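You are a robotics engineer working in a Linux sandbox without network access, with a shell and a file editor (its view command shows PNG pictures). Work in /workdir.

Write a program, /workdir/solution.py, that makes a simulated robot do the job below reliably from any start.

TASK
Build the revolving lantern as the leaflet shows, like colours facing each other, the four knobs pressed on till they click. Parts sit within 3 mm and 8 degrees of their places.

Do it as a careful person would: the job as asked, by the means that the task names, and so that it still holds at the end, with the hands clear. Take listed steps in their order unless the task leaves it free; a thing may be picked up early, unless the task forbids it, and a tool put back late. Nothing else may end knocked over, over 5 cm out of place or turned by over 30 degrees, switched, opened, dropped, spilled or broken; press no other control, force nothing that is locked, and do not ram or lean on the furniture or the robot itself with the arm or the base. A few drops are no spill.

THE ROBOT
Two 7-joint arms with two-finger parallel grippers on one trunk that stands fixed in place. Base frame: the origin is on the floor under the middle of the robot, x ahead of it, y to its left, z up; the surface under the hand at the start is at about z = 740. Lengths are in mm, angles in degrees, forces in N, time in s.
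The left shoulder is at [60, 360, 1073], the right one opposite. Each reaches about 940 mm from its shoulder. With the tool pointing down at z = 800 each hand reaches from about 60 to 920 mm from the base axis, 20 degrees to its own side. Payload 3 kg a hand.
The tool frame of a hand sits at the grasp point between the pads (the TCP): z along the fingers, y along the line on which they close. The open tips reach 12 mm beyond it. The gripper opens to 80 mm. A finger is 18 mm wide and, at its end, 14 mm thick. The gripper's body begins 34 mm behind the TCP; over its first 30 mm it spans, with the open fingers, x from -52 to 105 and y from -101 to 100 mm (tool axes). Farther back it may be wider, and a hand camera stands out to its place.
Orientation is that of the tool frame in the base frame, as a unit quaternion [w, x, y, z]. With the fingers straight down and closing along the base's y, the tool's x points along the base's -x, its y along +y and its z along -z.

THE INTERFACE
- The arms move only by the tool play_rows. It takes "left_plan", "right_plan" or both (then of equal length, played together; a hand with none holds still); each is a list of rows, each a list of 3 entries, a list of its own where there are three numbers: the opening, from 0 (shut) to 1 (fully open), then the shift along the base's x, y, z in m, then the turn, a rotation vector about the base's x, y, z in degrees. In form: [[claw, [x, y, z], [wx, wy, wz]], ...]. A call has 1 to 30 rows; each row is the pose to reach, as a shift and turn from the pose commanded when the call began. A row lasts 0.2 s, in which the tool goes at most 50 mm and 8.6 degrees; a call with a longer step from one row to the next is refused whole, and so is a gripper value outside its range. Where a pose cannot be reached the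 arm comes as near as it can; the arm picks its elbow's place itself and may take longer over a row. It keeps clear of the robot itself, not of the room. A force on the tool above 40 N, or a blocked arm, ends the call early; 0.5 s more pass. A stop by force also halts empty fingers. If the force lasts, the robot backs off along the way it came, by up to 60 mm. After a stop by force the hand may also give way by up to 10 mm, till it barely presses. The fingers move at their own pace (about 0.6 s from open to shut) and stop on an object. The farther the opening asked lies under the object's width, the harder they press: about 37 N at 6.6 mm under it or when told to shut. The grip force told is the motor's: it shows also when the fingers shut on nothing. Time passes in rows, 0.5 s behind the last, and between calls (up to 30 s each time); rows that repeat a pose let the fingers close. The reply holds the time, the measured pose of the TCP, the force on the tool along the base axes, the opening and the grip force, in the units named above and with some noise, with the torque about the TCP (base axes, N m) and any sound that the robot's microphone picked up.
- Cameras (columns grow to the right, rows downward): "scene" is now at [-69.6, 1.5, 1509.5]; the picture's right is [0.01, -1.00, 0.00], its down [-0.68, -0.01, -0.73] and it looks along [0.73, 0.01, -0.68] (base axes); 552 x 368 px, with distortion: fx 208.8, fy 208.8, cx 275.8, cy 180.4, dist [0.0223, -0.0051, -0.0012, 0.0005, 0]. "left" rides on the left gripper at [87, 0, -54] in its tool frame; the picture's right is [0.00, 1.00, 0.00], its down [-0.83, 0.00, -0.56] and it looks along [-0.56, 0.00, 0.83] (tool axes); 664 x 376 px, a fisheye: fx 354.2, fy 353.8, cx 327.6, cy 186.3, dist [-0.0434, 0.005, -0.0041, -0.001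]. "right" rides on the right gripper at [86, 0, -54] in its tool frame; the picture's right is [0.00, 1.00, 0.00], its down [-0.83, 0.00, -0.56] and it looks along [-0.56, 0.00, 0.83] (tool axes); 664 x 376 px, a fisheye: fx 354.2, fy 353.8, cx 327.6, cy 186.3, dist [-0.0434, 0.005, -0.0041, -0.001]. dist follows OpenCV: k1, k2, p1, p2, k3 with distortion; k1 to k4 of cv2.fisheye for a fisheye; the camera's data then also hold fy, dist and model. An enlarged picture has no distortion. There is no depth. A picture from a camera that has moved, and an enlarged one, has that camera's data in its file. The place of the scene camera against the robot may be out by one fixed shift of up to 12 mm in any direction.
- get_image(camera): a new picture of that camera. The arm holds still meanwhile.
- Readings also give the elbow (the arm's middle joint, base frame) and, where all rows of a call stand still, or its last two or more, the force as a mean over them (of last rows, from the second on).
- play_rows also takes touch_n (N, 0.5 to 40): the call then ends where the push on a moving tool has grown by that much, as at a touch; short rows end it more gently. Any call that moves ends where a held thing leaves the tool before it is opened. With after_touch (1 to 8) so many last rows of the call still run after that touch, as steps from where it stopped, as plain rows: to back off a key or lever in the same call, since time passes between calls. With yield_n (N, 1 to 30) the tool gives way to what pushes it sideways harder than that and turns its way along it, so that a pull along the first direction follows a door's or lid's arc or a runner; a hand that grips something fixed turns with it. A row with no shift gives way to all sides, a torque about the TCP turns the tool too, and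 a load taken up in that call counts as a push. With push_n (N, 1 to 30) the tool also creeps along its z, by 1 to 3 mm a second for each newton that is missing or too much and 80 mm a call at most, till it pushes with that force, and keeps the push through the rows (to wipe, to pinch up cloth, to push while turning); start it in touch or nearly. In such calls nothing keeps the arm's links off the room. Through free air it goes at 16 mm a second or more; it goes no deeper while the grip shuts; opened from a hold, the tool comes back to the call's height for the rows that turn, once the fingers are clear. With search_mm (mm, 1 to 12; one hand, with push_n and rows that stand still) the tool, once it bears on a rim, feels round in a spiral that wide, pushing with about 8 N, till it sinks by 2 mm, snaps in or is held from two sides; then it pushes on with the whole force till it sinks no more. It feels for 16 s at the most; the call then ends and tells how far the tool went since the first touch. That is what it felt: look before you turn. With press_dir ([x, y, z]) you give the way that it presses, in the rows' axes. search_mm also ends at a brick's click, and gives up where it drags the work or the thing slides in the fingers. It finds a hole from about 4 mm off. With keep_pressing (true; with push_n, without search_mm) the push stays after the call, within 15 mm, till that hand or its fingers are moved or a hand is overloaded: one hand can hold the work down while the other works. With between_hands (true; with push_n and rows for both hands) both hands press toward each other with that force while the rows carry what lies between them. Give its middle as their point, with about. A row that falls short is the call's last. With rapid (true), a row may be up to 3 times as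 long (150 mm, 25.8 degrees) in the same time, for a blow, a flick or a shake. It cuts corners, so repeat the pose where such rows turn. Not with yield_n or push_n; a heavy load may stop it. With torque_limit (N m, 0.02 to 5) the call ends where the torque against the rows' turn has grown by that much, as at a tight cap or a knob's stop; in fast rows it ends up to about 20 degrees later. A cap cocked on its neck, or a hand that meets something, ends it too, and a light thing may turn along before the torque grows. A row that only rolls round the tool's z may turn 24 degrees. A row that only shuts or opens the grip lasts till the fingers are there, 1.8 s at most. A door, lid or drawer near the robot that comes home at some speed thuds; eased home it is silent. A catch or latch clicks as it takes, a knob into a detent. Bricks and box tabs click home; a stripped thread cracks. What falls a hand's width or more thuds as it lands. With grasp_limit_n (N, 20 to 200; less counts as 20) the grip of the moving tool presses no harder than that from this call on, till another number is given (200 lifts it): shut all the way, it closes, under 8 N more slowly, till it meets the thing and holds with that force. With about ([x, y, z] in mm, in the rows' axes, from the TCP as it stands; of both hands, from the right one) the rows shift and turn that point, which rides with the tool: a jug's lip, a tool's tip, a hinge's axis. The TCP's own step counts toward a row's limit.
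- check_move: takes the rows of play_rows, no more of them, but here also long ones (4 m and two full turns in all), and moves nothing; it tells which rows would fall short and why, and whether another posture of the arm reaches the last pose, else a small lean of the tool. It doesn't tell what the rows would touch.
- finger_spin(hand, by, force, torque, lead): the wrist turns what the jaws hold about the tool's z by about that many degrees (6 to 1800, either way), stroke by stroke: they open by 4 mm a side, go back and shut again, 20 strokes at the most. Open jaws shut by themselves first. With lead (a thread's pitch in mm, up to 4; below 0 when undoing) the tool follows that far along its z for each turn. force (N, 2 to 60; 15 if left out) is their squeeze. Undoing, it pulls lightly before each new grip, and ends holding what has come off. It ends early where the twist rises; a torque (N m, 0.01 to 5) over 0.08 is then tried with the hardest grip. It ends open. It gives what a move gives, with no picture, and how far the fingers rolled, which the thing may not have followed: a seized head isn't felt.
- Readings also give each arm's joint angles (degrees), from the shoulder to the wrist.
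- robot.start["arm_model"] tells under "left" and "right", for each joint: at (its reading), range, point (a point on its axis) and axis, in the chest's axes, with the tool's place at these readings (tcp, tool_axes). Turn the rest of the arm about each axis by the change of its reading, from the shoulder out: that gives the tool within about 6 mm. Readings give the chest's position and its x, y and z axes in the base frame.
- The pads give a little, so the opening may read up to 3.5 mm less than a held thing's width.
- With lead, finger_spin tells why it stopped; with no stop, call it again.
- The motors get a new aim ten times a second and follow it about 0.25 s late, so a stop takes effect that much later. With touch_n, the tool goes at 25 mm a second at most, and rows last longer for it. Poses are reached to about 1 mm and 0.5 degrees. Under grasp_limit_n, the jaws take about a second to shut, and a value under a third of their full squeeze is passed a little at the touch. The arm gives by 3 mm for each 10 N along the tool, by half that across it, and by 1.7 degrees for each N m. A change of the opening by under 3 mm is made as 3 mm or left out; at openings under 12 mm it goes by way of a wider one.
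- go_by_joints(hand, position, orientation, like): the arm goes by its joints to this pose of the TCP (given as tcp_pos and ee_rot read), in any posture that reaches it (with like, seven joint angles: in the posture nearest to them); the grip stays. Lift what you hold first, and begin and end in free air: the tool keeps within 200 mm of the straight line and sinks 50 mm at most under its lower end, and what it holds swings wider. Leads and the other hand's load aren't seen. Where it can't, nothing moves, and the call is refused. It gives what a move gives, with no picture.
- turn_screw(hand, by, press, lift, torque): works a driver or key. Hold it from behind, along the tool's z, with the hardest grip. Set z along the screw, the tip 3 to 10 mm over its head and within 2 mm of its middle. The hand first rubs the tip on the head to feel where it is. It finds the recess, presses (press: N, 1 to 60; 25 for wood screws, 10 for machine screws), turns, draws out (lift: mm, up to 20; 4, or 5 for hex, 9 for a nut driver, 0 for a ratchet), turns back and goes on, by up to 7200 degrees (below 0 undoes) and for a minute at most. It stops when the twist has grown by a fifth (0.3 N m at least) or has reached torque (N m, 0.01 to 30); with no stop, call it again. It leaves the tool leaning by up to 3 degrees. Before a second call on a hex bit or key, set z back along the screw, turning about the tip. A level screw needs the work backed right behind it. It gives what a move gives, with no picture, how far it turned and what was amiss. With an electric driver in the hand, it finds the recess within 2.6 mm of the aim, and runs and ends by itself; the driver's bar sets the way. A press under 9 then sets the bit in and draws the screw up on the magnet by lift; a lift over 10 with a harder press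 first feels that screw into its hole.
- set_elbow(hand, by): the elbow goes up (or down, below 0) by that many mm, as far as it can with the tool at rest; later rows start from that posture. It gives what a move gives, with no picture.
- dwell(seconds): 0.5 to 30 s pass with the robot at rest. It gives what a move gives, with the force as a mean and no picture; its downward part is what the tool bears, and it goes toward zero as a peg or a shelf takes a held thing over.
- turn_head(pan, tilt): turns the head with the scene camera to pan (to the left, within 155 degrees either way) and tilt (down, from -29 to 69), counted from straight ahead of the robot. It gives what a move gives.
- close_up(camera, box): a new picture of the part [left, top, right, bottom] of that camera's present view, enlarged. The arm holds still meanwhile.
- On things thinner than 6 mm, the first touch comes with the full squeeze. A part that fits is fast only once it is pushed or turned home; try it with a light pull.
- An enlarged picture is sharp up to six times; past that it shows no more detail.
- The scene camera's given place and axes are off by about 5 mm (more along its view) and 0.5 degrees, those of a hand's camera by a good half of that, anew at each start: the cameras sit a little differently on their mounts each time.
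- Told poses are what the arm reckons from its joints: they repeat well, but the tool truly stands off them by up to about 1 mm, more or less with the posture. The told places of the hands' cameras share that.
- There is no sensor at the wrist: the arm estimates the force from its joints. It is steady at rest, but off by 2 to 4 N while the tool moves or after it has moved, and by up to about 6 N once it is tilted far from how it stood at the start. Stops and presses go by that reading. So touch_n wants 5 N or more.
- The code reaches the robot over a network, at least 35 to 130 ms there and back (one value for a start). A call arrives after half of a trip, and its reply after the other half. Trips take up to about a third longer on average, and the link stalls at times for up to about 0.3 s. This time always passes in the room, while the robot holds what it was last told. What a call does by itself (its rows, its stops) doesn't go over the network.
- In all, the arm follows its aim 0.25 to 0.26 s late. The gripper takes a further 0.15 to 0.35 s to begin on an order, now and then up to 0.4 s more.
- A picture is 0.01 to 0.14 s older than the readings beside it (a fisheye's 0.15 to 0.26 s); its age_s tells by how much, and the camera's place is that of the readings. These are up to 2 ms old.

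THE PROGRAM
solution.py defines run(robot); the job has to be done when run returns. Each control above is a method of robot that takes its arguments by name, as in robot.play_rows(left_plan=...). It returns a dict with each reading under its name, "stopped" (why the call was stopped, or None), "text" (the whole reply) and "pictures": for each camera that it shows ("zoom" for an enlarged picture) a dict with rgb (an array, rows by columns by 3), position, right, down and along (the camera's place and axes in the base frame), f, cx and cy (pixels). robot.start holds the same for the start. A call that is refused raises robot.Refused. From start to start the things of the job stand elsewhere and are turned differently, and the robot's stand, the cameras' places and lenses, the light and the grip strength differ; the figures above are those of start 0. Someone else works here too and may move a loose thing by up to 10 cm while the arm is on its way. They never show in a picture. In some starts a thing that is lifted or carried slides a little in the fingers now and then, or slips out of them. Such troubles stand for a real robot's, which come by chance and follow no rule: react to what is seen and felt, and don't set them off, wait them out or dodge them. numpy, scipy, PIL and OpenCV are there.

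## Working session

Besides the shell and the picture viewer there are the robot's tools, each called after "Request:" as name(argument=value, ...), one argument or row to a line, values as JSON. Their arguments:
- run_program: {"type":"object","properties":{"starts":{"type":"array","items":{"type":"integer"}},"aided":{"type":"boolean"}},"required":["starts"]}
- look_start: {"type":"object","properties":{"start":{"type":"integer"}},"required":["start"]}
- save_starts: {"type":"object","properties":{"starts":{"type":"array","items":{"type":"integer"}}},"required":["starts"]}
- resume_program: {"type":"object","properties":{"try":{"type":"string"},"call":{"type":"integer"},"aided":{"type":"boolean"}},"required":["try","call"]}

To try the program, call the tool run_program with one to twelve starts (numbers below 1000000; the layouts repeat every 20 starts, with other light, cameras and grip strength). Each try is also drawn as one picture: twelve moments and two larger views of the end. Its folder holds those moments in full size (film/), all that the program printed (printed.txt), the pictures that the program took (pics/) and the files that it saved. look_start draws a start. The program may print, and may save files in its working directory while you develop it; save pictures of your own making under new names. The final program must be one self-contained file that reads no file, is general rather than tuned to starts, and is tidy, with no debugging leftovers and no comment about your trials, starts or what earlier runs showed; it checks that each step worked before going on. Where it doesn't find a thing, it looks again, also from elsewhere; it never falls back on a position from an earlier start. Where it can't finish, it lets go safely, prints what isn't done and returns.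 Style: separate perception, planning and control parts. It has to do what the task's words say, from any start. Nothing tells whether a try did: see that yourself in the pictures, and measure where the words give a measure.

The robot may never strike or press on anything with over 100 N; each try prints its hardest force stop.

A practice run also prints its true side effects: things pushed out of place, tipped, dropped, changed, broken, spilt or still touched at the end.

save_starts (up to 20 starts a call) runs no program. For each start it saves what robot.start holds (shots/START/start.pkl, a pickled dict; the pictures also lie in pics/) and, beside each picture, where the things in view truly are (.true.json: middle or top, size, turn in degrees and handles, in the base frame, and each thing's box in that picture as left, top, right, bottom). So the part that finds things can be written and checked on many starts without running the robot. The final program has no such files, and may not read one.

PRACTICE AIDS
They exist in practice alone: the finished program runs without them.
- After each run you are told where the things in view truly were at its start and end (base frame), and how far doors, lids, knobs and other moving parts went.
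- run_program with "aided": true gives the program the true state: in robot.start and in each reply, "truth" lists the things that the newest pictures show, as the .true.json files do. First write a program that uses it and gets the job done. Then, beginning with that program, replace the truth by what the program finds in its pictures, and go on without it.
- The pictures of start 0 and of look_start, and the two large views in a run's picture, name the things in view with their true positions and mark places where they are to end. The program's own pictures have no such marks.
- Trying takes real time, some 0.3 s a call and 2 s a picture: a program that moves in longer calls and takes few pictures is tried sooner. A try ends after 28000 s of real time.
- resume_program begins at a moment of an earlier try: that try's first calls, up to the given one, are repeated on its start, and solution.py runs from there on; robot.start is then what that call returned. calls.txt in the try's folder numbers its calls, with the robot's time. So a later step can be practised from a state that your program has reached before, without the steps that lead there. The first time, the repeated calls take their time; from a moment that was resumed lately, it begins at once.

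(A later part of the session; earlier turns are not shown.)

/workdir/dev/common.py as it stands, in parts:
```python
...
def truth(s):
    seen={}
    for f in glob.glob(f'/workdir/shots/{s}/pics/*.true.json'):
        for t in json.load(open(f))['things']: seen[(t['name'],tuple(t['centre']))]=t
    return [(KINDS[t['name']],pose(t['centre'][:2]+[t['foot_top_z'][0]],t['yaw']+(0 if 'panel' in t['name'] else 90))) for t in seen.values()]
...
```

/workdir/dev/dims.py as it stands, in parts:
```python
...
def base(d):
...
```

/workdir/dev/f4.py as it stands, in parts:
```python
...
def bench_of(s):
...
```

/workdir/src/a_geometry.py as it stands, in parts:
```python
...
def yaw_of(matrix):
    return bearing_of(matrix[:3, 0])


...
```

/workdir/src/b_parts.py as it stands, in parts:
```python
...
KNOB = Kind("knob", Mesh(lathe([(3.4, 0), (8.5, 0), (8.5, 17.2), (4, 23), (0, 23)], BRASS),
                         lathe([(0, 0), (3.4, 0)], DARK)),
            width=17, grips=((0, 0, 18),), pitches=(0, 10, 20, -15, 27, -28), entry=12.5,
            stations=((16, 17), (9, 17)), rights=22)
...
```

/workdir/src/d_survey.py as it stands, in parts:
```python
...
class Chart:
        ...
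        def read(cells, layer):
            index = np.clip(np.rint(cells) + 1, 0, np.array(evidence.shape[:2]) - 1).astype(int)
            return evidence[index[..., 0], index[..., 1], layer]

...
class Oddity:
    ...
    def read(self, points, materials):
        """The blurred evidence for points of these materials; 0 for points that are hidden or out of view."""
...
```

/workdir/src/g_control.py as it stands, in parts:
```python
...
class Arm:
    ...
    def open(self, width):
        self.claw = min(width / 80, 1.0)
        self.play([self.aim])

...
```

```bash
cd /workdir && export OMP_NUM_THREADS=1 && cat > /tmp/k.py <<'E'
exec(open('/workdir/dev/f4.py').read().split("if __name__")[0])
for s in (11,14):
    b=bench_of(s); print(s,b.base.at[:2,3],yaw_of(b.base.at),[p.at[:2,3] for p in b.loose if p.kind is KNOB], len([1 for k,_ in truth(s) if k is KNOB]),[ (f.at[:2,3],yaw_of(f.at)) for f in b.fixtures])
E
python3 /tmp/k.py
```

```text
11 [740.  22.] -36.0 [array([603., 174.]), array([567., 107.]), array([560.,  40.]), array([560.,  90.])] 2 [(array([844.  , 324.04]), np.float64(-3.179830119864235)), (array([ 840.75, -221.  ]), np.float64(9.0)), (array([960.,  20.]), np.float64(0.0))]
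14 [767.  14.] 15.000000000000002 [array([641., 190.]), array([573., 104.]), array([560.,  40.]), array([560.,  90.])] 2 [(array([865.68, 378.37]), np.float64(16.529529743638545)), (array([ 850., -240.]), np.float64(-1.0)), (array([960.,  20.]), np.float64(0.0))]
```

Request:
run_program(
  starts=[6,7,14,15,16,20],
)

```text
start 6: the program ran to its end; ended at 891 s after 423 calls; force stops 0; side effects: none; picture: runs/024_start6/film.png
truly, at the start (base frame, mm): lantern base middle [721.0, 20.0, 824.0], turned -99.0 degrees; lantern post middle [846.0, 456.0, 814.0], turned -84.0 degrees; lantern panel middle [815.0, -183.0, 808.0], turned 19.0 degrees; lantern post middle [852.0, 402.0, 814.0], turned -84.0 degrees; lantern panel middle [832.0, -232.0, 808.0], turned 19.0 degrees; lantern post middle [857.0, 349.0, 814.0], turned -84.0 degrees; lantern panel middle [846.0, -274.0, 808.0], turned 19.0 degrees; lantern post middle [863.0, 295.0, 814.0], turned -84.0 degrees; lantern panel middle [863.0, -322.0, 808.0], turned 19.0 degrees; tea light middle [601.0, 255.0, 757.0], turned -101.0 degrees; tea light middle [640.0, 379.0, 757.0], turned -63.0 degrees; lantern spindle middle [869.0, 241.0, 798.0], turned -84.0 degrees; shadow wheel middle [745.0, 264.0, 771.0], turned -105.0 degrees; lantern top middle [632.0, -233.0, 762.0], turned -102.0 degrees; lantern knob middle [681.0, 155.0, 751.0], turned -76.0 degrees; lantern knob middle [603.0, 182.0, 751.0], turned -69.0 degrees
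truly, at the end (base frame, mm): lantern base middle [721.0, 20.0, 824.0], turned -99.0 degrees; lantern post middle [667.0, 94.0, 824.0], turned -99.0 degrees; lantern panel middle [815.0, -183.0, 808.0], turned 19.0 degrees; lantern post middle [792.0, 130.0, 750.0], turned 88.0 degrees; lantern panel middle [832.0, -232.0, 808.0], turned 19.0 degrees; lantern post middle [775.0, -55.0, 824.0], turned -99.0 degrees; lantern panel middle [846.0, -274.0, 808.0], turned 19.0 degrees; lantern post middle [795.0, 74.0, 824.0], turned -98.0 degrees; lantern panel middle [863.0, -322.0, 808.0], turned 19.0 degrees; tea light middle [716.0, -15.0, 779.0], turned 160.0 degrees; tea light middle [727.0, 55.0, 779.0], turned 19.0 degrees; lantern spindle middle [721.0, 20.0, 808.0], turned -144.0 degrees; shadow wheel middle [721.0, 20.0, 838.0], turned -40.0 degrees; lantern top middle [632.0, -233.0, 762.0], turned -102.0 degrees; lantern knob middle [681.0, 155.0, 751.0], turned -76.0 degrees; lantern knob middle [603.0, 182.0, 751.0], turned -69.0 degrees
Setback: the post slipped out of the left hand
Setback: the post slipped out of the left hand
Setback: the post slipped out of the left hand
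Setback: the post cannot be stood on a free spot
Setback: the post cannot be stood on a free spot
Setback: the post cannot be stood on a free spot
Setback: the post cannot be stood on a free spot
Setback: the post cannot be stood on a free spot
Setback: the post cannot be stood on a free spot
Setback: the post cannot be stood on a free spot
Setback: the post cannot be stood on a free spot
Not done: put in a post; put in a red panel; put in a red panel; put in a yellow panel; put in a yellow panel; put in a top; put in a knob; put in a knob; put in a knob; put in a knob
calls 423 cpu 198 wall 914

start 7: the program ran to its end; ended at 1126 s after 613 calls; force stops 0; side effects: none; picture: runs/024_start7/film.png
truly, at the start (base frame, mm): lantern base middle [741.0, 77.0, 824.0], turned -81.0 degrees; lantern post middle [824.0, 459.0, 814.0], turned -84.0 degrees; lantern panel middle [827.0, -159.0, 808.0], turned 4.0 degrees; lantern post middle [829.0, 405.0, 814.0], turned -84.0 degrees; lantern panel middle [832.0, -210.0, 808.0], turned 4.0 degrees; lantern post middle [834.0, 352.0, 814.0], turned -84.0 degrees; lantern panel middle [835.0, -255.0, 808.0], turned 4.0 degrees; lantern post middle [839.0, 298.0, 814.0], turned -84.0 degrees; lantern panel middle [839.0, -306.0, 808.0], turned 4.0 degrees; tea light middle [555.0, 212.0, 757.0], turned -92.0 degrees; tea light middle [630.0, 238.0, 757.0], turned -93.0 degrees; lantern spindle middle [844.0, 244.0, 798.0], turned -84.0 degrees; shadow wheel middle [718.0, 271.0, 771.0], turned -95.0 degrees; lantern top middle [664.0, -255.0, 762.0], turned -84.0 degrees; lantern knob middle [609.0, 180.0, 751.0], turned -67.0 degrees; lantern knob middle [563.0, 127.0, 751.0], turned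 -120.0 degrees
truly, at the end (base frame, mm): lantern base middle [703.0, 15.0, 824.0], turned -82.0 degrees; lantern post middle [629.0, 69.0, 824.0], turned -81.0 degrees; lantern panel middle [768.0, 23.0, 825.0], turned 98.0 degrees; lantern post middle [648.0, -59.0, 824.0], turned -84.0 degrees; lantern panel middle [694.0, 79.0, 825.0], turned 8.0 degrees; lantern post middle [776.0, -41.0, 824.0], turned -84.0 degrees; lantern panel middle [639.0, 6.0, 825.0], turned 98.0 degrees; lantern post middle [759.0, 88.0, 824.0], turned -173.0 degrees; lantern panel middle [712.0, -50.0, 825.0], turned 8.0 degrees; tea light middle [698.0, 50.0, 779.0], turned 21.0 degrees; tea light middle [709.0, -21.0, 779.0], turned -175.0 degrees; lantern spindle middle [703.0, 15.0, 808.0], turned -127.0 degrees; shadow wheel middle [703.0, 15.0, 838.0], turned -162.0 degrees; lantern top middle [703.0, 14.0, 908.0], turned 98.0 degrees; lantern knob middle [758.0, 88.0, 907.0], turned -31.0 degrees; lantern knob middle [629.0, 70.0, 907.0], turned -82.0 degrees
Setback: the post slipped out of the left hand
The lantern is built.
calls 613 cpu 133 wall 1409

start 14: the program ran to its end; ended at 999 s after 566 calls; force stops 0; side effects: none; picture: runs/024_start14/film.png
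truly, at the start (base frame, mm): lantern base middle [767.0, 14.0, 824.0], turned -75.0 degrees; lantern post middle [835.0, 482.0, 814.0], turned -73.0 degrees; lantern panel middle [851.0, -166.0, 808.0], turned -1.0 degrees; lantern post middle [850.0, 430.0, 814.0], turned -73.0 degrees; lantern panel middle [850.0, -218.0, 808.0], turned -1.0 degrees; lantern post middle [866.0, 378.0, 814.0], turned -73.0 degrees; lantern panel middle [850.0, -262.0, 808.0], turned -1.0 degrees; lantern post middle [881.0, 327.0, 814.0], turned -73.0 degrees; lantern panel middle [849.0, -314.0, 808.0], turned -1.0 degrees; tea light middle [589.0, 200.0, 757.0], turned -64.0 degrees; tea light middle [601.0, 359.0, 757.0], turned -89.0 degrees; lantern spindle middle [896.0, 275.0, 798.0], turned -73.0 degrees; shadow wheel middle [737.0, 232.0, 771.0], turned -98.0 degrees; lantern top middle [663.0, -244.0, 762.0], turned -67.0 degrees; lantern knob middle [641.0, 190.0, 751.0], turned -108.0 degrees; lantern knob middle [573.0, 104.0, 751.0], turned -69.0 degrees
truly, at the end (base frame, mm): lantern base middle [702.0, -8.0, 824.0], turned -77.0 degrees; lantern post middle [653.0, -86.0, 824.0], turned -77.0 degrees; lantern panel middle [765.0, 7.0, 825.0], turned 103.0 degrees; lantern post middle [624.0, 41.0, 824.0], turned 11.0 degrees; lantern panel middle [688.0, 55.0, 825.0], turned 13.0 degrees; lantern post middle [779.0, -57.0, 824.0], turned -77.0 degrees; lantern panel middle [639.0, -22.0, 825.0], turned 103.0 degrees; lantern post middle [750.0, 70.0, 824.0], turned -166.0 degrees; lantern panel middle [716.0, -71.0, 825.0], turned 13.0 degrees; tea light middle [710.0, -43.0, 779.0], turned -140.0 degrees; tea light middle [693.0, 27.0, 779.0], turned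 -120.0 degrees; lantern spindle middle [702.0, -8.0, 808.0], turned -108.0 degrees; shadow wheel middle [702.0, -8.0, 838.0], turned -163.0 degrees; lantern top middle [702.0, -8.0, 908.0], turned 103.0 degrees; lantern knob middle [751.0, 70.0, 907.0], turned -93.0 degrees; lantern knob middle [624.0, 41.0, 907.0], turned -43.0 degrees
Setback: the post slipped out of the left hand
The lantern is built.
calls 566 cpu 110 wall 1295

start 15: the program ran to its end; ended at 595 s after 296 calls; force stops 1, the hardest at 40 N; side effects: none; picture: runs/024_start15/film.png
truly, at the start (base frame, mm): lantern base middle [715.0, 47.0, 824.0], turned -87.0 degrees; lantern post middle [842.0, 415.0, 814.0], turned -95.0 degrees; lantern panel middle [909.0, -174.0, 808.0], turned -32.0 degrees; lantern post middle [838.0, 361.0, 814.0], turned -95.0 degrees; lantern panel middle [882.0, -218.0, 808.0], turned -32.0 degrees; lantern post middle [833.0, 307.0, 814.0], turned -95.0 degrees; lantern panel middle [858.0, -256.0, 808.0], turned -32.0 degrees; lantern post middle [828.0, 253.0, 814.0], turned -95.0 degrees; lantern panel middle [831.0, -300.0, 808.0], turned -32.0 degrees; tea light middle [610.0, 238.0, 757.0], turned -57.0 degrees; tea light middle [644.0, 339.0, 757.0], turned -91.0 degrees; lantern spindle middle [824.0, 199.0, 798.0], turned -95.0 degrees; shadow wheel middle [732.0, 210.0, 771.0], turned -90.0 degrees; lantern top middle [652.0, -198.0, 762.0], turned -82.0 degrees; lantern knob middle [572.0, 157.0, 751.0], turned -123.0 degrees; lantern knob middle [579.0, 97.0, 751.0], turned -68.0 degrees
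truly, at the end (base frame, mm): lantern base middle [716.0, 21.0, 824.0], turned -88.0 degrees; lantern post middle [654.0, -46.0, 824.0], turned -88.0 degrees; lantern panel middle [909.0, -174.0, 808.0], turned -32.0 degrees; lantern post middle [649.0, 83.0, 824.0], turned -87.0 degrees; lantern panel middle [882.0, -218.0, 808.0], turned -32.0 degrees; lantern post middle [784.0, -42.0, 824.0], turned -179.0 degrees; lantern panel middle [782.0, 24.0, 825.0], turned 93.0 degrees; lantern post middle [779.0, 88.0, 824.0], turned -179.0 degrees; lantern panel middle [831.0, -300.0, 808.0], turned -32.0 degrees; tea light middle [717.0, -14.0, 779.0], turned -145.0 degrees; tea light middle [715.0, 56.0, 779.0], turned 2.0 degrees; lantern spindle middle [716.0, 21.0, 808.0], turned -133.0 degrees; shadow wheel middle [716.0, 21.0, 838.0], turned -88.0 degrees; lantern top middle [652.0, -198.0, 762.0], turned -82.0 degrees; lantern knob middle [572.0, 157.0, 751.0], turned -123.0 degrees; lantern knob middle [580.0, 0.0, 751.0], turned -68.0 degrees
Setback: no grasp serves for the red panel
Setback: no grasp serves for the red panel
Setback: no grasp serves for the red panel
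Setback: no grasp serves for the red panel
Setback: no grasp serves for the red panel
Setback: no grasp serves for the red panel
Setback: no grasp serves for the red panel
Setback: no grasp serves for the red panel
Setback: no grasp serves for the red panel
Setback: no grasp serves for the red panel
Not done: put in a red panel; put in a yellow panel; put in a yellow panel; put in a top; put in a knob; put in a knob; put in a knob; put in a knob
calls 296 cpu 140 wall 738

start 16: the program ran to its end; ended at 970 s after 534 calls; force stops 0; side effects: none; picture: runs/024_start16/film.png
truly, at the start (base frame, mm): lantern base middle [798.0, 51.0, 824.0], turned -117.0 degrees; lantern post middle [845.0, 496.0, 814.0], turned -89.0 degrees; lantern panel middle [866.0, -164.0, 808.0], turned -16.0 degrees; lantern post middle [846.0, 442.0, 814.0], turned -89.0 degrees; lantern panel middle [851.0, -214.0, 808.0], turned -16.0 degrees; lantern post middle [848.0, 388.0, 814.0], turned -89.0 degrees; lantern panel middle [839.0, -256.0, 808.0], turned -16.0 degrees; lantern post middle [849.0, 334.0, 814.0], turned -89.0 degrees; lantern panel middle [824.0, -306.0, 808.0], turned -16.0 degrees; tea light middle [604.0, 250.0, 757.0], turned -106.0 degrees; tea light middle [731.0, 375.0, 757.0], turned -70.0 degrees; lantern spindle middle [850.0, 280.0, 798.0], turned -89.0 degrees; shadow wheel middle [732.0, 261.0, 771.0], turned -97.0 degrees; lantern top middle [641.0, -229.0, 762.0], turned -79.0 degrees; lantern knob middle [610.0, 194.0, 751.0], turned -60.0 degrees; lantern knob middle [556.0, -12.0, 751.0], turned -92.0 degrees
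truly, at the end (base frame, mm): lantern base middle [733.0, 19.0, 824.0], turned -112.0 degrees; lantern post middle [648.0, -17.0, 824.0], turned -112.0 degrees; lantern panel middle [794.0, -5.0, 825.0], turned 68.0 degrees; lantern post middle [697.0, 103.0, 824.0], turned -113.0 degrees; lantern panel middle [757.0, 79.0, 825.0], turned -22.0 degrees; lantern post middle [769.0, -65.0, 824.0], turned -112.0 degrees; lantern panel middle [673.0, 44.0, 825.0], turned 68.0 degrees; lantern post middle [817.0, 55.0, 824.0], turned -110.0 degrees; lantern panel middle [709.0, -41.0, 825.0], turned -22.0 degrees; tea light middle [719.0, -14.0, 779.0], turned 142.0 degrees; tea light middle [747.0, 52.0, 779.0], turned 28.0 degrees; lantern spindle middle [733.0, 19.0, 808.0], turned -157.0 degrees; shadow wheel middle [733.0, 19.0, 838.0], turned -44.0 degrees; lantern top middle [734.0, 19.0, 908.0], turned 68.0 degrees; lantern knob middle [697.0, 104.0, 907.0], turned -52.0 degrees; lantern knob middle [648.0, -16.0, 907.0], turned -84.0 degrees
Setback: the lantern is not where it stood
The lantern is built.
calls 534 cpu 106 wall 1259

start 20: the program ran to its end; ended at 1164 s after 650 calls; force stops 0; side effects: none; picture: runs/024_start20/film.png
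truly, at the start (base frame, mm): lantern base middle [743.0, 8.0, 824.0], turned -90.0 degrees; lantern post middle [916.0, 428.0, 814.0], turned -112.0 degrees; lantern panel middle [869.0, -160.0, 808.0], turned -20.0 degrees; lantern post middle [896.0, 378.0, 814.0], turned -112.0 degrees; lantern panel middle [852.0, -209.0, 808.0], turned -20.0 degrees; lantern post middle [876.0, 327.0, 814.0], turned -112.0 degrees; lantern panel middle [837.0, -251.0, 808.0], turned -20.0 degrees; lantern post middle [856.0, 277.0, 814.0], turned -112.0 degrees; lantern panel middle [819.0, -299.0, 808.0], turned -20.0 degrees; tea light middle [636.0, 272.0, 757.0], turned -93.0 degrees; tea light middle [686.0, 369.0, 757.0], turned -106.0 degrees; lantern spindle middle [836.0, 227.0, 798.0], turned -112.0 degrees; shadow wheel middle [721.0, 255.0, 771.0], turned -94.0 degrees; lantern top middle [650.0, -246.0, 762.0], turned -106.0 degrees; lantern knob middle [554.0, 85.0, 751.0], turned -127.0 degrees; lantern knob middle [624.0, 14.0, 751.0], turned -101.0 degrees
truly, at the end (base frame, mm): lantern base middle [706.0, 22.0, 824.0], turned -84.0 degrees; lantern post middle [648.0, -49.0, 824.0], turned -83.0 degrees; lantern panel middle [770.0, 29.0, 825.0], turned 96.0 degrees; lantern post middle [636.0, 80.0, 824.0], turned -84.0 degrees; lantern panel middle [700.0, 86.0, 825.0], turned 6.0 degrees; lantern post middle [777.0, -36.0, 824.0], turned 96.0 degrees; lantern panel middle [641.0, 16.0, 825.0], turned 96.0 degrees; lantern post middle [764.0, 93.0, 824.0], turned 96.0 degrees; lantern panel middle [713.0, -42.0, 825.0], turned 5.0 degrees; tea light middle [710.0, -13.0, 779.0], turned -176.0 degrees; tea light middle [703.0, 57.0, 779.0], turned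 -10.0 degrees; lantern spindle middle [706.0, 22.0, 808.0], turned -133.0 degrees; shadow wheel middle [707.0, 21.0, 838.0], turned -168.0 degrees; lantern top middle [707.0, 22.0, 908.0], turned -84.0 degrees; lantern knob middle [764.0, 93.0, 907.0], turned -107.0 degrees; lantern knob middle [648.0, -49.0, 907.0], turned -125.0 degrees
Setback: the shadow wheel is not where it stood
The lantern is built.
calls 650 cpu 110 wall 1540
```

```bash
cd /workdir && cat sb && grep -n -v '^ *#\|^ *F[0-9]* [a-z]' runs/024_start6/log.txt | sed -n 1,200p | cut -c1-170 | tail -90
```

```text
#!/bin/bash
# sb RUN [lines before] [max setbacks] : context of the setbacks
f=$(ls -d /workdir/runs/$1* | head -1)/log.txt
sed 's/ *||.*//' $f | grep -v "lantern \[[0-9]*\] sup" | grep -m ${3:-3} -B${2:-5} SETBACK | cut -c1-125
434: views_round left 420 200 post[853.3 127.8 750.0|178.1 t90.0]
438: F142 HUNT post [294, 296, 298] merit 1.32 [729.2 131.8 750.3|-15.2 t90.0] z (1.00 -0.04 0.00) mid (791.2 129.6 750.3)
439: views_round left 273.5924523823386 93.59245238233859 post[729.2 131.8 750.3|-15.2 t90.0]
443: F143 HUNT post [300, 302, 304] merit 1.46 [729.2 132.2 750.7|-146.7 t90.0] z (1.00 -0.03 0) mid (791.2 130.1 750.7)
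444:== CK 304 built 7 t0
445:add_part
446: set_aside post[853.1 128.1 750.0|178.1 t90.0]
447:  SETBACK the post cannot be stood on a free spot
448:== CK 304 built 7 t0
449:look_round
452:== CK 308 built 7 t0
453:hunt post[853.1 128.1 750.0|178.1 t90.0]
454: views_round left 420 200 post[853.1 128.1 750.0|178.1 t90.0]
459: F144 HUNT post [310, 312, 315] merit 1.35 [729.5 131.6 749.9|-61.2 t90.0] z (1.00 -0.03 0.00) mid (791.5 129.6 749.9)
460: views_round left 273.5924523823386 93.59245238233859 post[729.5 131.6 749.9|-61.2 t90.0]
464: F145 HUNT post [317, 319, 321] merit 1.45 [852.9 128.0 750.3|-139.7 t90.0] z (-1.00 0.03 0.00) mid (790.9 130.1 750.3)
465:== CK 321 built 7 t0
466:add_part
467: set_aside post[852.9 128.0 750.0|178.1 t90.0]
468:  SETBACK the post cannot be stood on a free spot
469:== CK 321 built 7 t0
470:look_round
473:== CK 325 built 7 t0
474:hunt post[852.9 128.0 750.0|178.1 t90.0]
475: views_round left 420 200 post[852.9 128.0 750.0|178.1 t90.0]
479: F146 HUNT post [327, 329, 331] merit 1.36 [729.2 131.8 750.6|-92.2 t90.0] z (1.00 -0.03 0) mid (791.2 129.7 750.6)
480: views_round left 273.5924523823386 93.59245238233859 post[729.2 131.8 750.6|-92.2 t90.0]
485: F147 HUNT post [333, 335, 338] merit 1.46 [729.1 132.1 750.5|-157.2 t90.0] z (1.00 -0.03 0) mid (791.1 130.1 750.5)
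486:== CK 338 built 7 t0
487:add_part
488: set_aside post[853.1 128.0 750.0|178.1 t90.0]
489:  SETBACK the post cannot be stood on a free spot
490:== CK 338 built 7 t0
491:look_round
494:== CK 342 built 7 t0
495:hunt post[853.1 128.0 750.0|178.1 t90.0]
496: views_round left 420 200 post[853.1 128.0 750.0|178.1 t90.0]
500: F148 HUNT post [344, 346, 348] merit 1.33 [729.3 131.8 750.6|-77.1 t90.0] z (1.00 -0.03 0.00) mid (791.2 129.7 750.6)
501: views_round left 273.5924523823386 93.59245238233859 post[729.3 131.8 750.6|-77.1 t90.0]
505: F149 HUNT post [350, 352, 354] merit 1.46 [729.3 131.9 750.5|-179.1 t90.0] z (1.00 -0.03 0) mid (791.3 129.8 750.5)
506:== CK 354 built 7 t0
507:add_part
508: set_aside post[853.3 127.7 750.0|178.1 t90.0]
509:  SETBACK the post cannot be stood on a free spot
510:== CK 354 built 7 t0
511:look_round
514:== CK 358 built 7 t0
515:hunt post[853.3 127.7 750.0|178.1 t90.0]
516: views_round left 420 200 post[853.3 127.7 750.0|178.1 t90.0]
521: F150 HUNT post [360, 362, 365] merit 1.35 [729.6 131.6 750.4|-70.8 t90.0] z (1.00 -0.03 0.00) mid (791.5 129.5 750.4)
522: views_round left 273.5924523823386 93.59245238233859 post[729.6 131.6 750.4|-70.8 t90.0]
526: F151 HUNT post [367, 369, 371] merit 1.47 [729.1 131.9 750.4|47.7 t90.0] z (1.00 -0.03 0.00) mid (791.1 129.8 750.4)
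527:== CK 371 built 7 t0
528:add_part
529: set_aside post[729.1 131.9 750.0|-1.9 t90.0]
530:  SETBACK the post cannot be stood on a free spot
531:== CK 371 built 7 t0
532:look_round
535:== CK 375 built 7 t0
536:hunt post[729.1 131.9 750.0|-1.9 t90.0]
537: views_round left 420 200 post[729.1 131.9 750.0|-1.9 t90.0]
541: F152 HUNT post [377, 379, 381] merit 1.39 [729.8 131.5 749.0|-64.7 t90.0] z (1.00 -0.03 0.00) mid (791.7 129.5 749.0)
542: views_round left 273.5924523823386 93.59245238233859 post[729.8 131.5 749.0|-64.7 t90.0]
547: F153 HUNT post [384, 386, 388] merit 1.46 [729.2 132.1 750.6|-106.8 t90.0] z (1.00 -0.03 0) mid (791.2 130.1 750.6)
548:== CK 388 built 7 t0
549:add_part
550: set_aside post[853.2 128.0 750.0|178.1 t90.0]
551:  SETBACK the post cannot be stood on a free spot
552:== CK 388 built 7 t0
553:look_round
556:== CK 392 built 7 t0
557:hunt post[853.2 128.0 750.0|178.1 t90.0]
558: views_round left 420 200 post[853.2 128.0 750.0|178.1 t90.0]
563: F154 HUNT post [394, 396, 399] merit 1.35 [729.3 131.7 751.3|-119.7 t90.0] z (1.00 -0.03 0) mid (791.2 129.6 751.3)
564: views_round left 273.5924523823386 93.59245238233859 post[729.3 131.7 751.3|-119.7 t90.0]
568: F155 HUNT post [401, 403, 405] merit 1.46 [729.3 131.8 750.5|-159.4 t90.0] z (1.00 -0.03 0) mid (791.2 129.7 750.5)
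569:== CK 405 built 7 t0
570:add_part
571: set_aside post[853.2 127.7 750.0|178.1 t90.0]
572:  SETBACK the post cannot be stood on a free spot
573:== CK 405 built 7 t0
574:look_round
577:== CK 409 built 7 t0
578:hunt post[853.2 127.7 750.0|178.1 t90.0]
579: views_round left 420 200 post[853.2 127.7 750.0|178.1 t90.0]
583: F156 HUNT post [411, 413, 415] merit 1.36 [729.3 131.3 751.2|-88.6 t90.0] z (1.00 -0.03 0.00) mid (791.3 129.3 751.2)
584: views_round left 273.5924523823386 93.59245238233859 post[729.3 131.3 751.2|-88.6 t90.0]
588: F157 HUNT post [417, 419, 421] merit 1.47 [729.1 131.9 750.4|177.5 t90.0] z (1.00 -0.03 0) mid (791.1 129.9 750.4)
589:wind_up
592:cpu 198 wall 914
```

View /workdir/runs/024_start6/film.png

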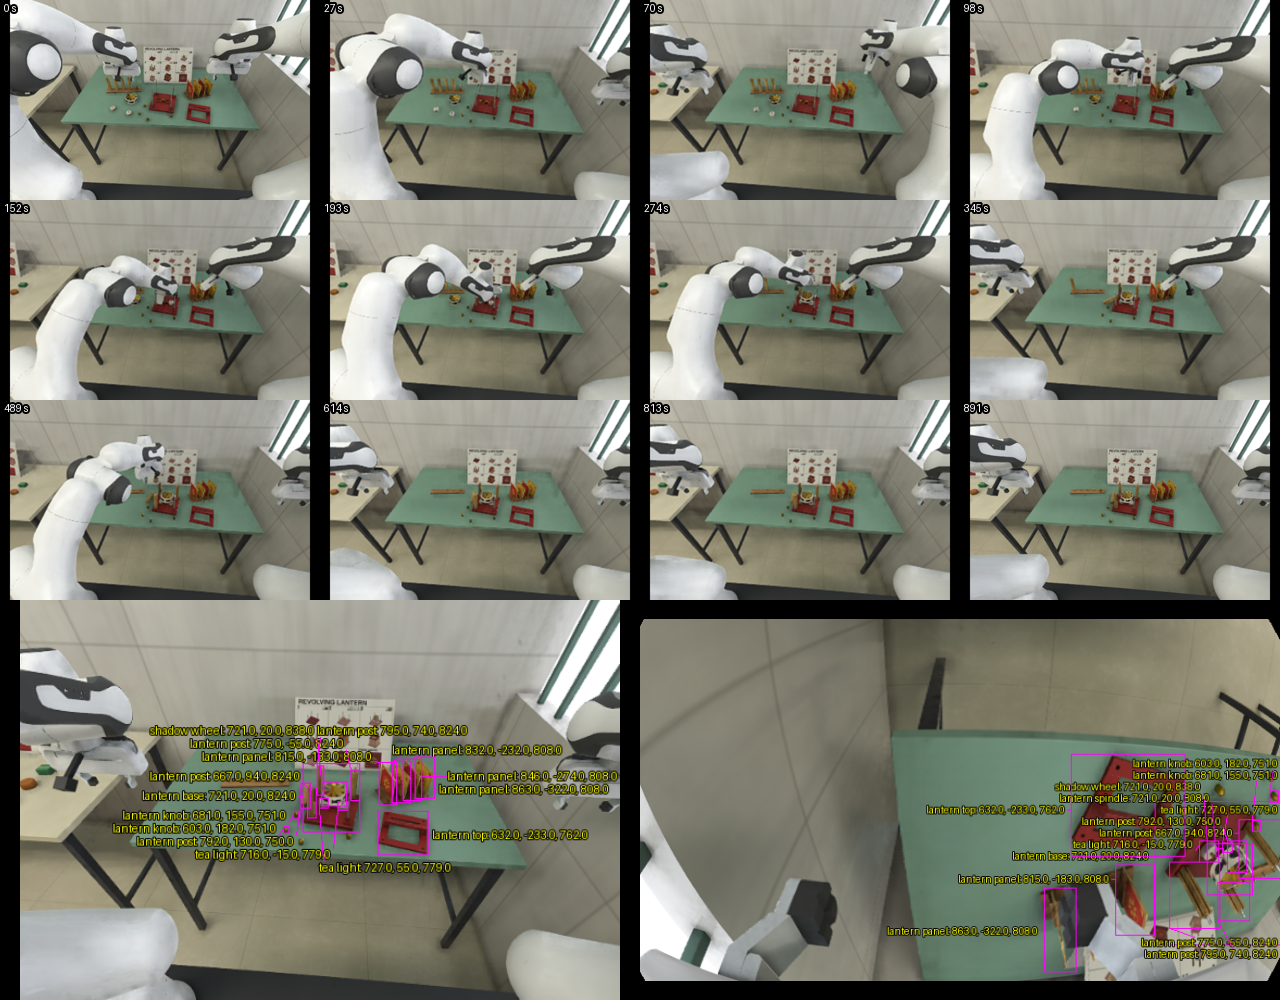

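```bash
cd /workdir && sed 's/ *||.*//' runs/024_start6/log.txt | grep -v "lantern \[[0-9]*\] sup" | sed -n '/SETBACK/,$p' | cut -c1-150 | head -130; python3 dev/vf.py 024_start6 143 -s400
```

```text
   SETBACK the post slipped out of the left hand
== CK 186 built 6 t339
look_round
 #187 L n1 c0.38 (0.0 0.0 0.0) > (709.7 167.5 1057.5) w29.9 F(-0 -0 -1)
 #188 L n14 c0.38 (-280.0 372.5 22.6) > (430.0 540.0 1079.7) w29.9 F(0 0 0)
 #189 L set_elbow hand=left by=300 > (429.9 539.7 1080.1) w29.9 F(0 1 0)
 #190 R n11 c1.00 (-114.6 -334.6 -2.6) > (429.8 -520.0 1079.7) w80.1 F(1 -1 1)
== CK 192 built 6 t0
hunt post[710.0 167.6 940.3|-5.0 t0.1]
 views_round left 420 200 post[710.0 167.6 940.3|-5.0 t0.1]
  #193 L n14 c1.00 (245.8 -226.8 -42.8) > (675.3 313.2 1037.5) w79.7 F(-0 0 -0)
  #195 L n13 c1.00 (-2.7 -133.7 33.1) > (672.8 179.5 1070.6) w79.7 F(-1 0 1)
  #197 L n13 c1.00 (-71.9 -114.2 -33.3) > (600.7 65.1 1037.6) w79.7 F(0 0 -0)
 F114 HUNT post [194, 196, 198] merit 1.31 [720.4 192.6 750.9|82.0 t77.9] z (0.44 -0.87 0.21) mid (747.5 138.5 764.0)
 views_round left 273.5924523823386 93.59245238233859 post[720.4 192.6 750.9|82.0 t77.9]
  #199 L n15 c1.00 (107.6 110.7 -77.4) > (708.2 174.8 960.2) w79.7 F(-1 -0 1)
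  #200 L n6 c1.00 (26.1 27.1 -18.8) > (734.2 203.0 941.1) w79.7 F(0 -0 0)
  #202 L n13 c1.00 (12.4 -63.2 11.7) > (746.9 139.8 952.8) w79.7 F(-0 -0 -0)
  #204 L n13 c1.00 (-48.5 -44.5 -11.7) > (698.2 95.3 941.4) w79.7 F(0 1 0)
 F115 HUNT post [201, 203, 205] merit 1.32 [720.1 192.9 751.1|-97.9 t77.8] z (0.44 -0.87 0.21) mid (747.3 138.8 764.1)
== CK 205 built 6 t0
add_part
 pick left post[843.7 455.8 752.0|6.3 t0.0] pitch 20 g(0 0 117) o30 ease 1.00/0.99
  #206 R n13 c1.00 (113.5 335.4 2.6) > (543.4 -184.7 1081.9) w80.1 F(-0 -0 -1)
  #207 L n14 c0.38 (133.1 359.3 -5.1) > (832.3 454.4 936.0) w29.6 F(1 1 0)
  F116 post [208] sup 0.88 d (0.9 -1.0 0.1 0 -0.1 0.1) [844.6 454.8 752.1|6.5 t0.1]
  F117 post [208] sup 0.88 d (0.9 -1.0 0.1 0 -0.1 0.1) [844.6 454.8 752.1|6.5 t0.1]
  #209 L n3 c0.38 (12.7 0.4 0.0) > (844.1 455.3 936.5) w29.6 F(0 0 0)
  #210 L n4 c0.38 (0.0 0.0 -67.2) touch=7.0 > (844.6 454.6 869.1) w29.6 F(0 1 1)
  #211 L n2 c0.00 (0.0 0.0 0.0) grasp=200.0 > (844.6 454.6 868.9) w20.1 F(0 1 0)
  #212 L n8 c0.00 (-0.1 0.0 70.0) > (843.7 454.7 938.8) w20.1 F(0 0 -0)
 go_on_with left
  insert left [-65.0 65.0 22.0|-0.0 t0.0]
   #213 L n18 c0.00 (-177.5 -361.0 114.1) > (666.3 94.0 1052.8) w20.1 F(0 -0 0)
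   F118 lantern [214, 215] sup 0.82 d (-0.8 -0.3 0 0.0 0.0 0) [720.0 19.2 740.0|-9.0 t0.0]
   F121 post [214, 215] sup 0.88 d (-0.5 -0.7 0.6 0.3 0.4 -0.2) [665.5 92.5 936.4|-9.0 t0.5]
   #216 L n3 c0.00 (-0.9 0.9 0.0) > (666.3 94.0 1052.6) w20.1 F(0 -0 1)
   #217 L n2 c0.00 (0.0 0.0 -20.5) touch=7.0 > (666.2 94.8 1032.9) w20.1 F(-0 0 0)
   F122 lantern [218, 219] sup 0.85 d (-0.1 -0.1 0 0.0 0.0 0) [719.9 19.1 740.0|-9.0 t0.0]
   F125 post [218, 219] sup 0.90 d (-0.6 -0.6 -0.3 -0.1 0.1 0.2) [666.0 92.9 916.2|-8.9 t0.2]
   feel_in left [-65.0 65.0 22.0|-0.0 t0.0]
    #220 L n4 c0.00 (0.0 0.4 0.0) > (666.2 94.8 1032.9) w20.1 F(-0 0 0)
    #221 L n7 c0.00 (0.0 0.0 -14.2) touch=7.0 > (666.0 95.2 1017.8) w20.1 F(0 -1 -0)
    #222 L n17 c0.00 (0.0 0.0 -145.1) touch=7.0 > (666.1 94.9 878.9) w20.1 F(1 0 0) STOP
  #223 L n1 c0.38 (0.0 0.0 0.0) > (666.0 94.9 878.8) w29.9 F(1 0 -0)
  #224 L n6 c0.38 (0.0 0.0 54.5) > (666.1 95.6 933.1) w29.9 F(0 -1 0)
  F126 lantern [225, 226] sup 0.88 d (-0.1 0.1 0.0 0.0 0.0 -0.1) [719.7 19.2 740.0|-9.1 t0.0]
  F129 post [225, 226] sup 0.93 d (-0.2 -0.3 0 -0.1 0.0 0.1) [665.7 93.3 762.0|-9.0 t0.1]
== CK 226 built 7 t0
add_part
 set_aside post[720.1 192.9 751.1|-97.9 t77.8]
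  carry left post[720.1 192.9 751.1|-97.9 t77.8] pitch -45 g(-4 0 115) o35 ease 0.94/0.95
   pick left post[720.1 192.9 751.1|-97.9 t77.8] pitch -45 g(-4 0 115) o35 ease 0.94/0.95
    #227 L n15 c0.43 (31.8 78.6 -1.4) > (697.8 174.2 932.1) w35.0 F(-1 0 -0)
    #228 L n9 c0.43 (14.3 35.1 -0.7) > (712.4 208.8 931.1) w35.0 F(-0 0 -2)
    F130 post [229] sup 0.97 d (-0.1 1.4 0.3 0 0.0 0.1) [720.0 194.4 751.3|-97.8 t77.8]
    F131 post [229] sup 0.97 d (-0.1 1.4 0.3 0 0.0 0.1) [720.0 194.4 751.3|-97.8 t77.8]
    #230 L n4 c0.43 (11.3 -21.5 0.0) > (723.6 187.5 930.8) w35.0 F(-0 0 -1)
    #231 L n6 c0.43 (0.0 0.0 -105.5) touch=7.0 > (723.8 187.7 825.1) w35.0 F(-0 -1 -1)
    F132 post [232] sup 0.89 d (0.6 -0.3 0.6 0 0.0 0.0) [720.6 194.1 751.6|-97.7 t77.8]
    F133 post [232] sup 0.89 d (0.6 -0.3 0.6 0 0.0 0.0) [720.6 194.1 751.6|-97.7 t77.8]
    #233 L n3 c0.43 (0.5 -0.4 0.0) > (723.8 187.4 825.6) w35.0 F(-0 -1 -1)
    #234 L n4 c0.43 (0.0 0.0 -68.5) touch=7.0 > (723.6 187.2 756.9) w35.0 F(-1 -1 -0)
    #235 L n2 c0.00 (0.0 0.0 0.0) grasp=200.0 > (723.5 186.9 756.6) w20.1 F(-0 -1 -0)
    #236 L n4 c0.00 (0.0 0.0 30.0) > (723.6 187.1 786.9) w20.1 F(-0 -1 -2)
   put_down left [740.0 200.0 740.0|-90.0 t0.0]
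    #237 L n19 c0.00 (6.9 7.2 219.9) > (730.4 194.1 1007.7) w20.1 F(1 -2 -1)
    #238 L n14 c0.00 (6.9 7.2 34.7) > (734.3 199.1 1032.5) w0.0 F(1 1 -0) STOP heard: thud, thud
    WHY stopped in row 8 (left hand): the held thing left the tool; the commanded pose is now the measured one
    SETBACK the post slipped out of the left hand
== CK 238 built 7 t450
look_round
 #239 L n1 c0.43 (0.0 0.0 0.0) > (734.2 199.1 1032.6) w35.0 F(1 1 -0)
 #240 L n14 c0.43 (-304.3 340.9 47.5) > (429.5 539.6 1080.4) w35.0 F(0 -0 1)
 #241 R n11 c1.00 (-113.4 -335.4 -2.3) > (430.2 -519.8 1079.4) w80.1 F(0 0 0)
== CK 243 built 7 t0
hunt post[673.7 219.1 936.6|-17.9 t35.7]
 views_round left 420 200 post[673.7 219.1 936.6|-17.9 t35.7]
  #244 L n14 c1.00 (200.7 -177.7 -43.0) > (630.7 361.8 1037.1) w80.1 F(1 -1 0)
  #246 L n13 c1.00 (5.4 -133.5 33.2) > (635.7 228.5 1070.5) w80.1 F(0 -0 -0)
  #248 L n13 c1.00 (-64.7 -118.4 -33.2) > (571.7 110.3 1036.6) w80.1 F(0 -0 1)
 F134 HUNT post [245, 247, 249] merit 1.40 [727.1 170.1 750.1|-115.4 t90.0] z (0.96 -0.28 0) mid (786.6 152.4 750.1)
 views_round left 273.5924523823386 93.59245238233859 post[727.1 170.1 750.1|-115.4 t90.0]
  #250 L n15 c1.00 (161.2 85.4 -88.4) > (732.1 195.5 948.7) w80.1 F(-0 -1 0)
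  #251 L n6 c1.00 (39.0 20.6 -21.3) > (772.0 216.4 927.7) w80.1 F(0 -0 0)
  #253 L n12 c1.00 (-32.7 -49.3 4.9) > (739.1 166.8 932.1) w80.1 F(-0 0 1)
  #255 L n12 c1.00 (34.5 -25.9 6.0) > (773.3 141.4 938.3) w80.1 F(-0 0 1)
 F135 HUNT post [252, 254, 256] merit 1.48 [727.1 170.6 750.5|38.7 t90.0] z (0.96 -0.28 0.00) mid (786.6 153.0 750.5)
== CK 256 built 7 t0
add_part
 set_aside post[727.1 170.6 750.0|-16.4 t90.0]
  carry left post[727.1 170.6 750.0|-16.4 t90.0] pitch 20 g(-6 0 80) o43 ease 0.55/1.00
   pick left post[727.1 170.6 750.0|-16.4 t90.0] pitch 20 g(-6 0 80) o43 ease 0.55/1.00
    #257 R n13 c1.00 (113.3 335.3 2.7) > (543.4 -184.7 1082.1) w80.1 F(-1 -1 -0)
    #258 L n16 c0.54 (-20.7 52.0 -7.7) > (752.6 193.0 930.7) w43.0 F(-0 1 -1)
    F136 post [259] sup 0.93 d (0.0 0 0.4 0 0.0 0.0) [727.1 170.6 750.4|-112.4 t90.0]
    F137 post [259] sup 0.93 d (0.0 0 0.4 0 0.0 0.0) [727.1 170.6 750.4|-112.6 t90.0]
    #260 L n6 c0.54 (51.2 -45.1 0.0) > (803.7 147.6 930.9) w43.0 F(0 -0 -1)
    #261 L n7 c0.54 (0.0 0.0 -133.4) touch=7.0 > (803.6 147.9 797.4) w43.0 F(1 -0 0)
    F138 post [262] sup 0.95 d (-0.2 0.2 0.5 0 0 0) [726.9 170.8 750.5|-66.1 t90.0]
    F139 post [262] sup 0.95 d (-0.2 0.2 0.5 0 0 0) [726.9 170.8 750.5|-66.3 t90.0]
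    #263 L n3 c0.54 (-0.1 0.2 0.0) > (803.4 147.8 797.1) w43.0 F(1 -0 0)
    #264 L n3 c0.54 (0.0 0.0 -40.9) touch=7.0 > (806.3 146.6 764.4) w43.0 F(-1 0 0)
    #265 L n2 c0.00 (0.0 0.0 0.0) grasp=200.0 > (806.9 146.9 764.7) w19.0 F(-0 0 0)
    #266 L n4 c0.00 (0.0 0.0 30.0) > (803.6 147.9 786.8) w19.0 F(1 -1 1)
   put_down left [658.0 260.0 750.0|0.0 t90.0]
    #267 L n14 c0.00 (-65.6 112.1 165.5) > (803.5 148.3 910.4) w0.0 F(1 -1 -0) STOP heard: thud
    WHY stopped in row 5 (left hand): the held thing left the tool; the commanded pose is now the measured one
    SETBACK the post slipped out of the left hand
== CK 267 built 7 t523
look_round
 #268 L n1 c0.54 (0.0 0.0 0.0) > (803.8 148.0 911.2) w42.7 F(1 -0 0)
 #269 L n3 c0.54 (0.0 0.0 20.0) > (803.4 148.1 930.2) w42.7 F(0 -0 -0)
 #270 L n17 c0.54 (-373.5 391.8 149.5) > (429.7 540.2 1079.3) w42.7 F(0 0 0)
 #271 R n11 c1.00 (-113.4 -335.4 -2.4) > (429.4 -520.6 1079.9) w80.1 F(1 -2 1)
== CK 273 built 7 t0
hunt post[743.8 201.6 904.0|-122.2 t90.0]
 views_round left 420 200 post[743.8 201.6 904.0|-122.2 t90.0]
  #274 L n14 c1.00 (271.1 -195.3 -42.6) > (701.1 344.9 1037.5) w79.6 F(0 0 0)
  #276 L n13 c1.00 (5.2 -133.7 33.1) > (705.7 210.7 1070.0) w79.6 F(0 0 0)
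  #278 L n13 c1.00 (-64.8 -118.1 -33.1) > (641.8 92.9 1037.5) w79.6 F(0 -1 0)
  #279 L set_elbow hand=left by=300 > (641.8 92.9 1037.5) w79.6 F(0 -1 0)
 F140 HUNT post [275, 277, 280] merit 1.35 [853.3 127.6 750.3|-137.6 t90.0] z (-1.00 0.03 0.00) mid (791.3 129.7 750.3)
 views_round left 273.5924523823386 93.59245238233859 post[853.3 127.6 750.3|-137.6 t90.0]
  #281 L n14 c1.00 (102.4 75.7 -82.3) > (743.9 168.8 955.4) w79.6 F(-0 -0 2)
  #282 L n7 c1.00 (34.1 25.1 -27.6) > (777.7 193.8 927.9) w79.6 F(0 1 1)
  #284 L n12 c1.00 (-33.8 -48.4 4.9) > (744.0 145.3 932.2) w79.6 F(0 0 -0)
  #286 L n12 c1.00 (-1.5 -59.4 -4.9) > (742.5 85.8 927.5) w79.6 F(0 0 0)
  #287 L set_elbow hand=left by=300 > (742.5 85.6 927.7) w79.6 F(1 1 0)
 F141 HUNT post [283, 285, 288] merit 1.46 [729.3 131.9 750.1|-130.4 t90.0] z (1.00 -0.03 0) mid (791.3 129.8 750.1)
```

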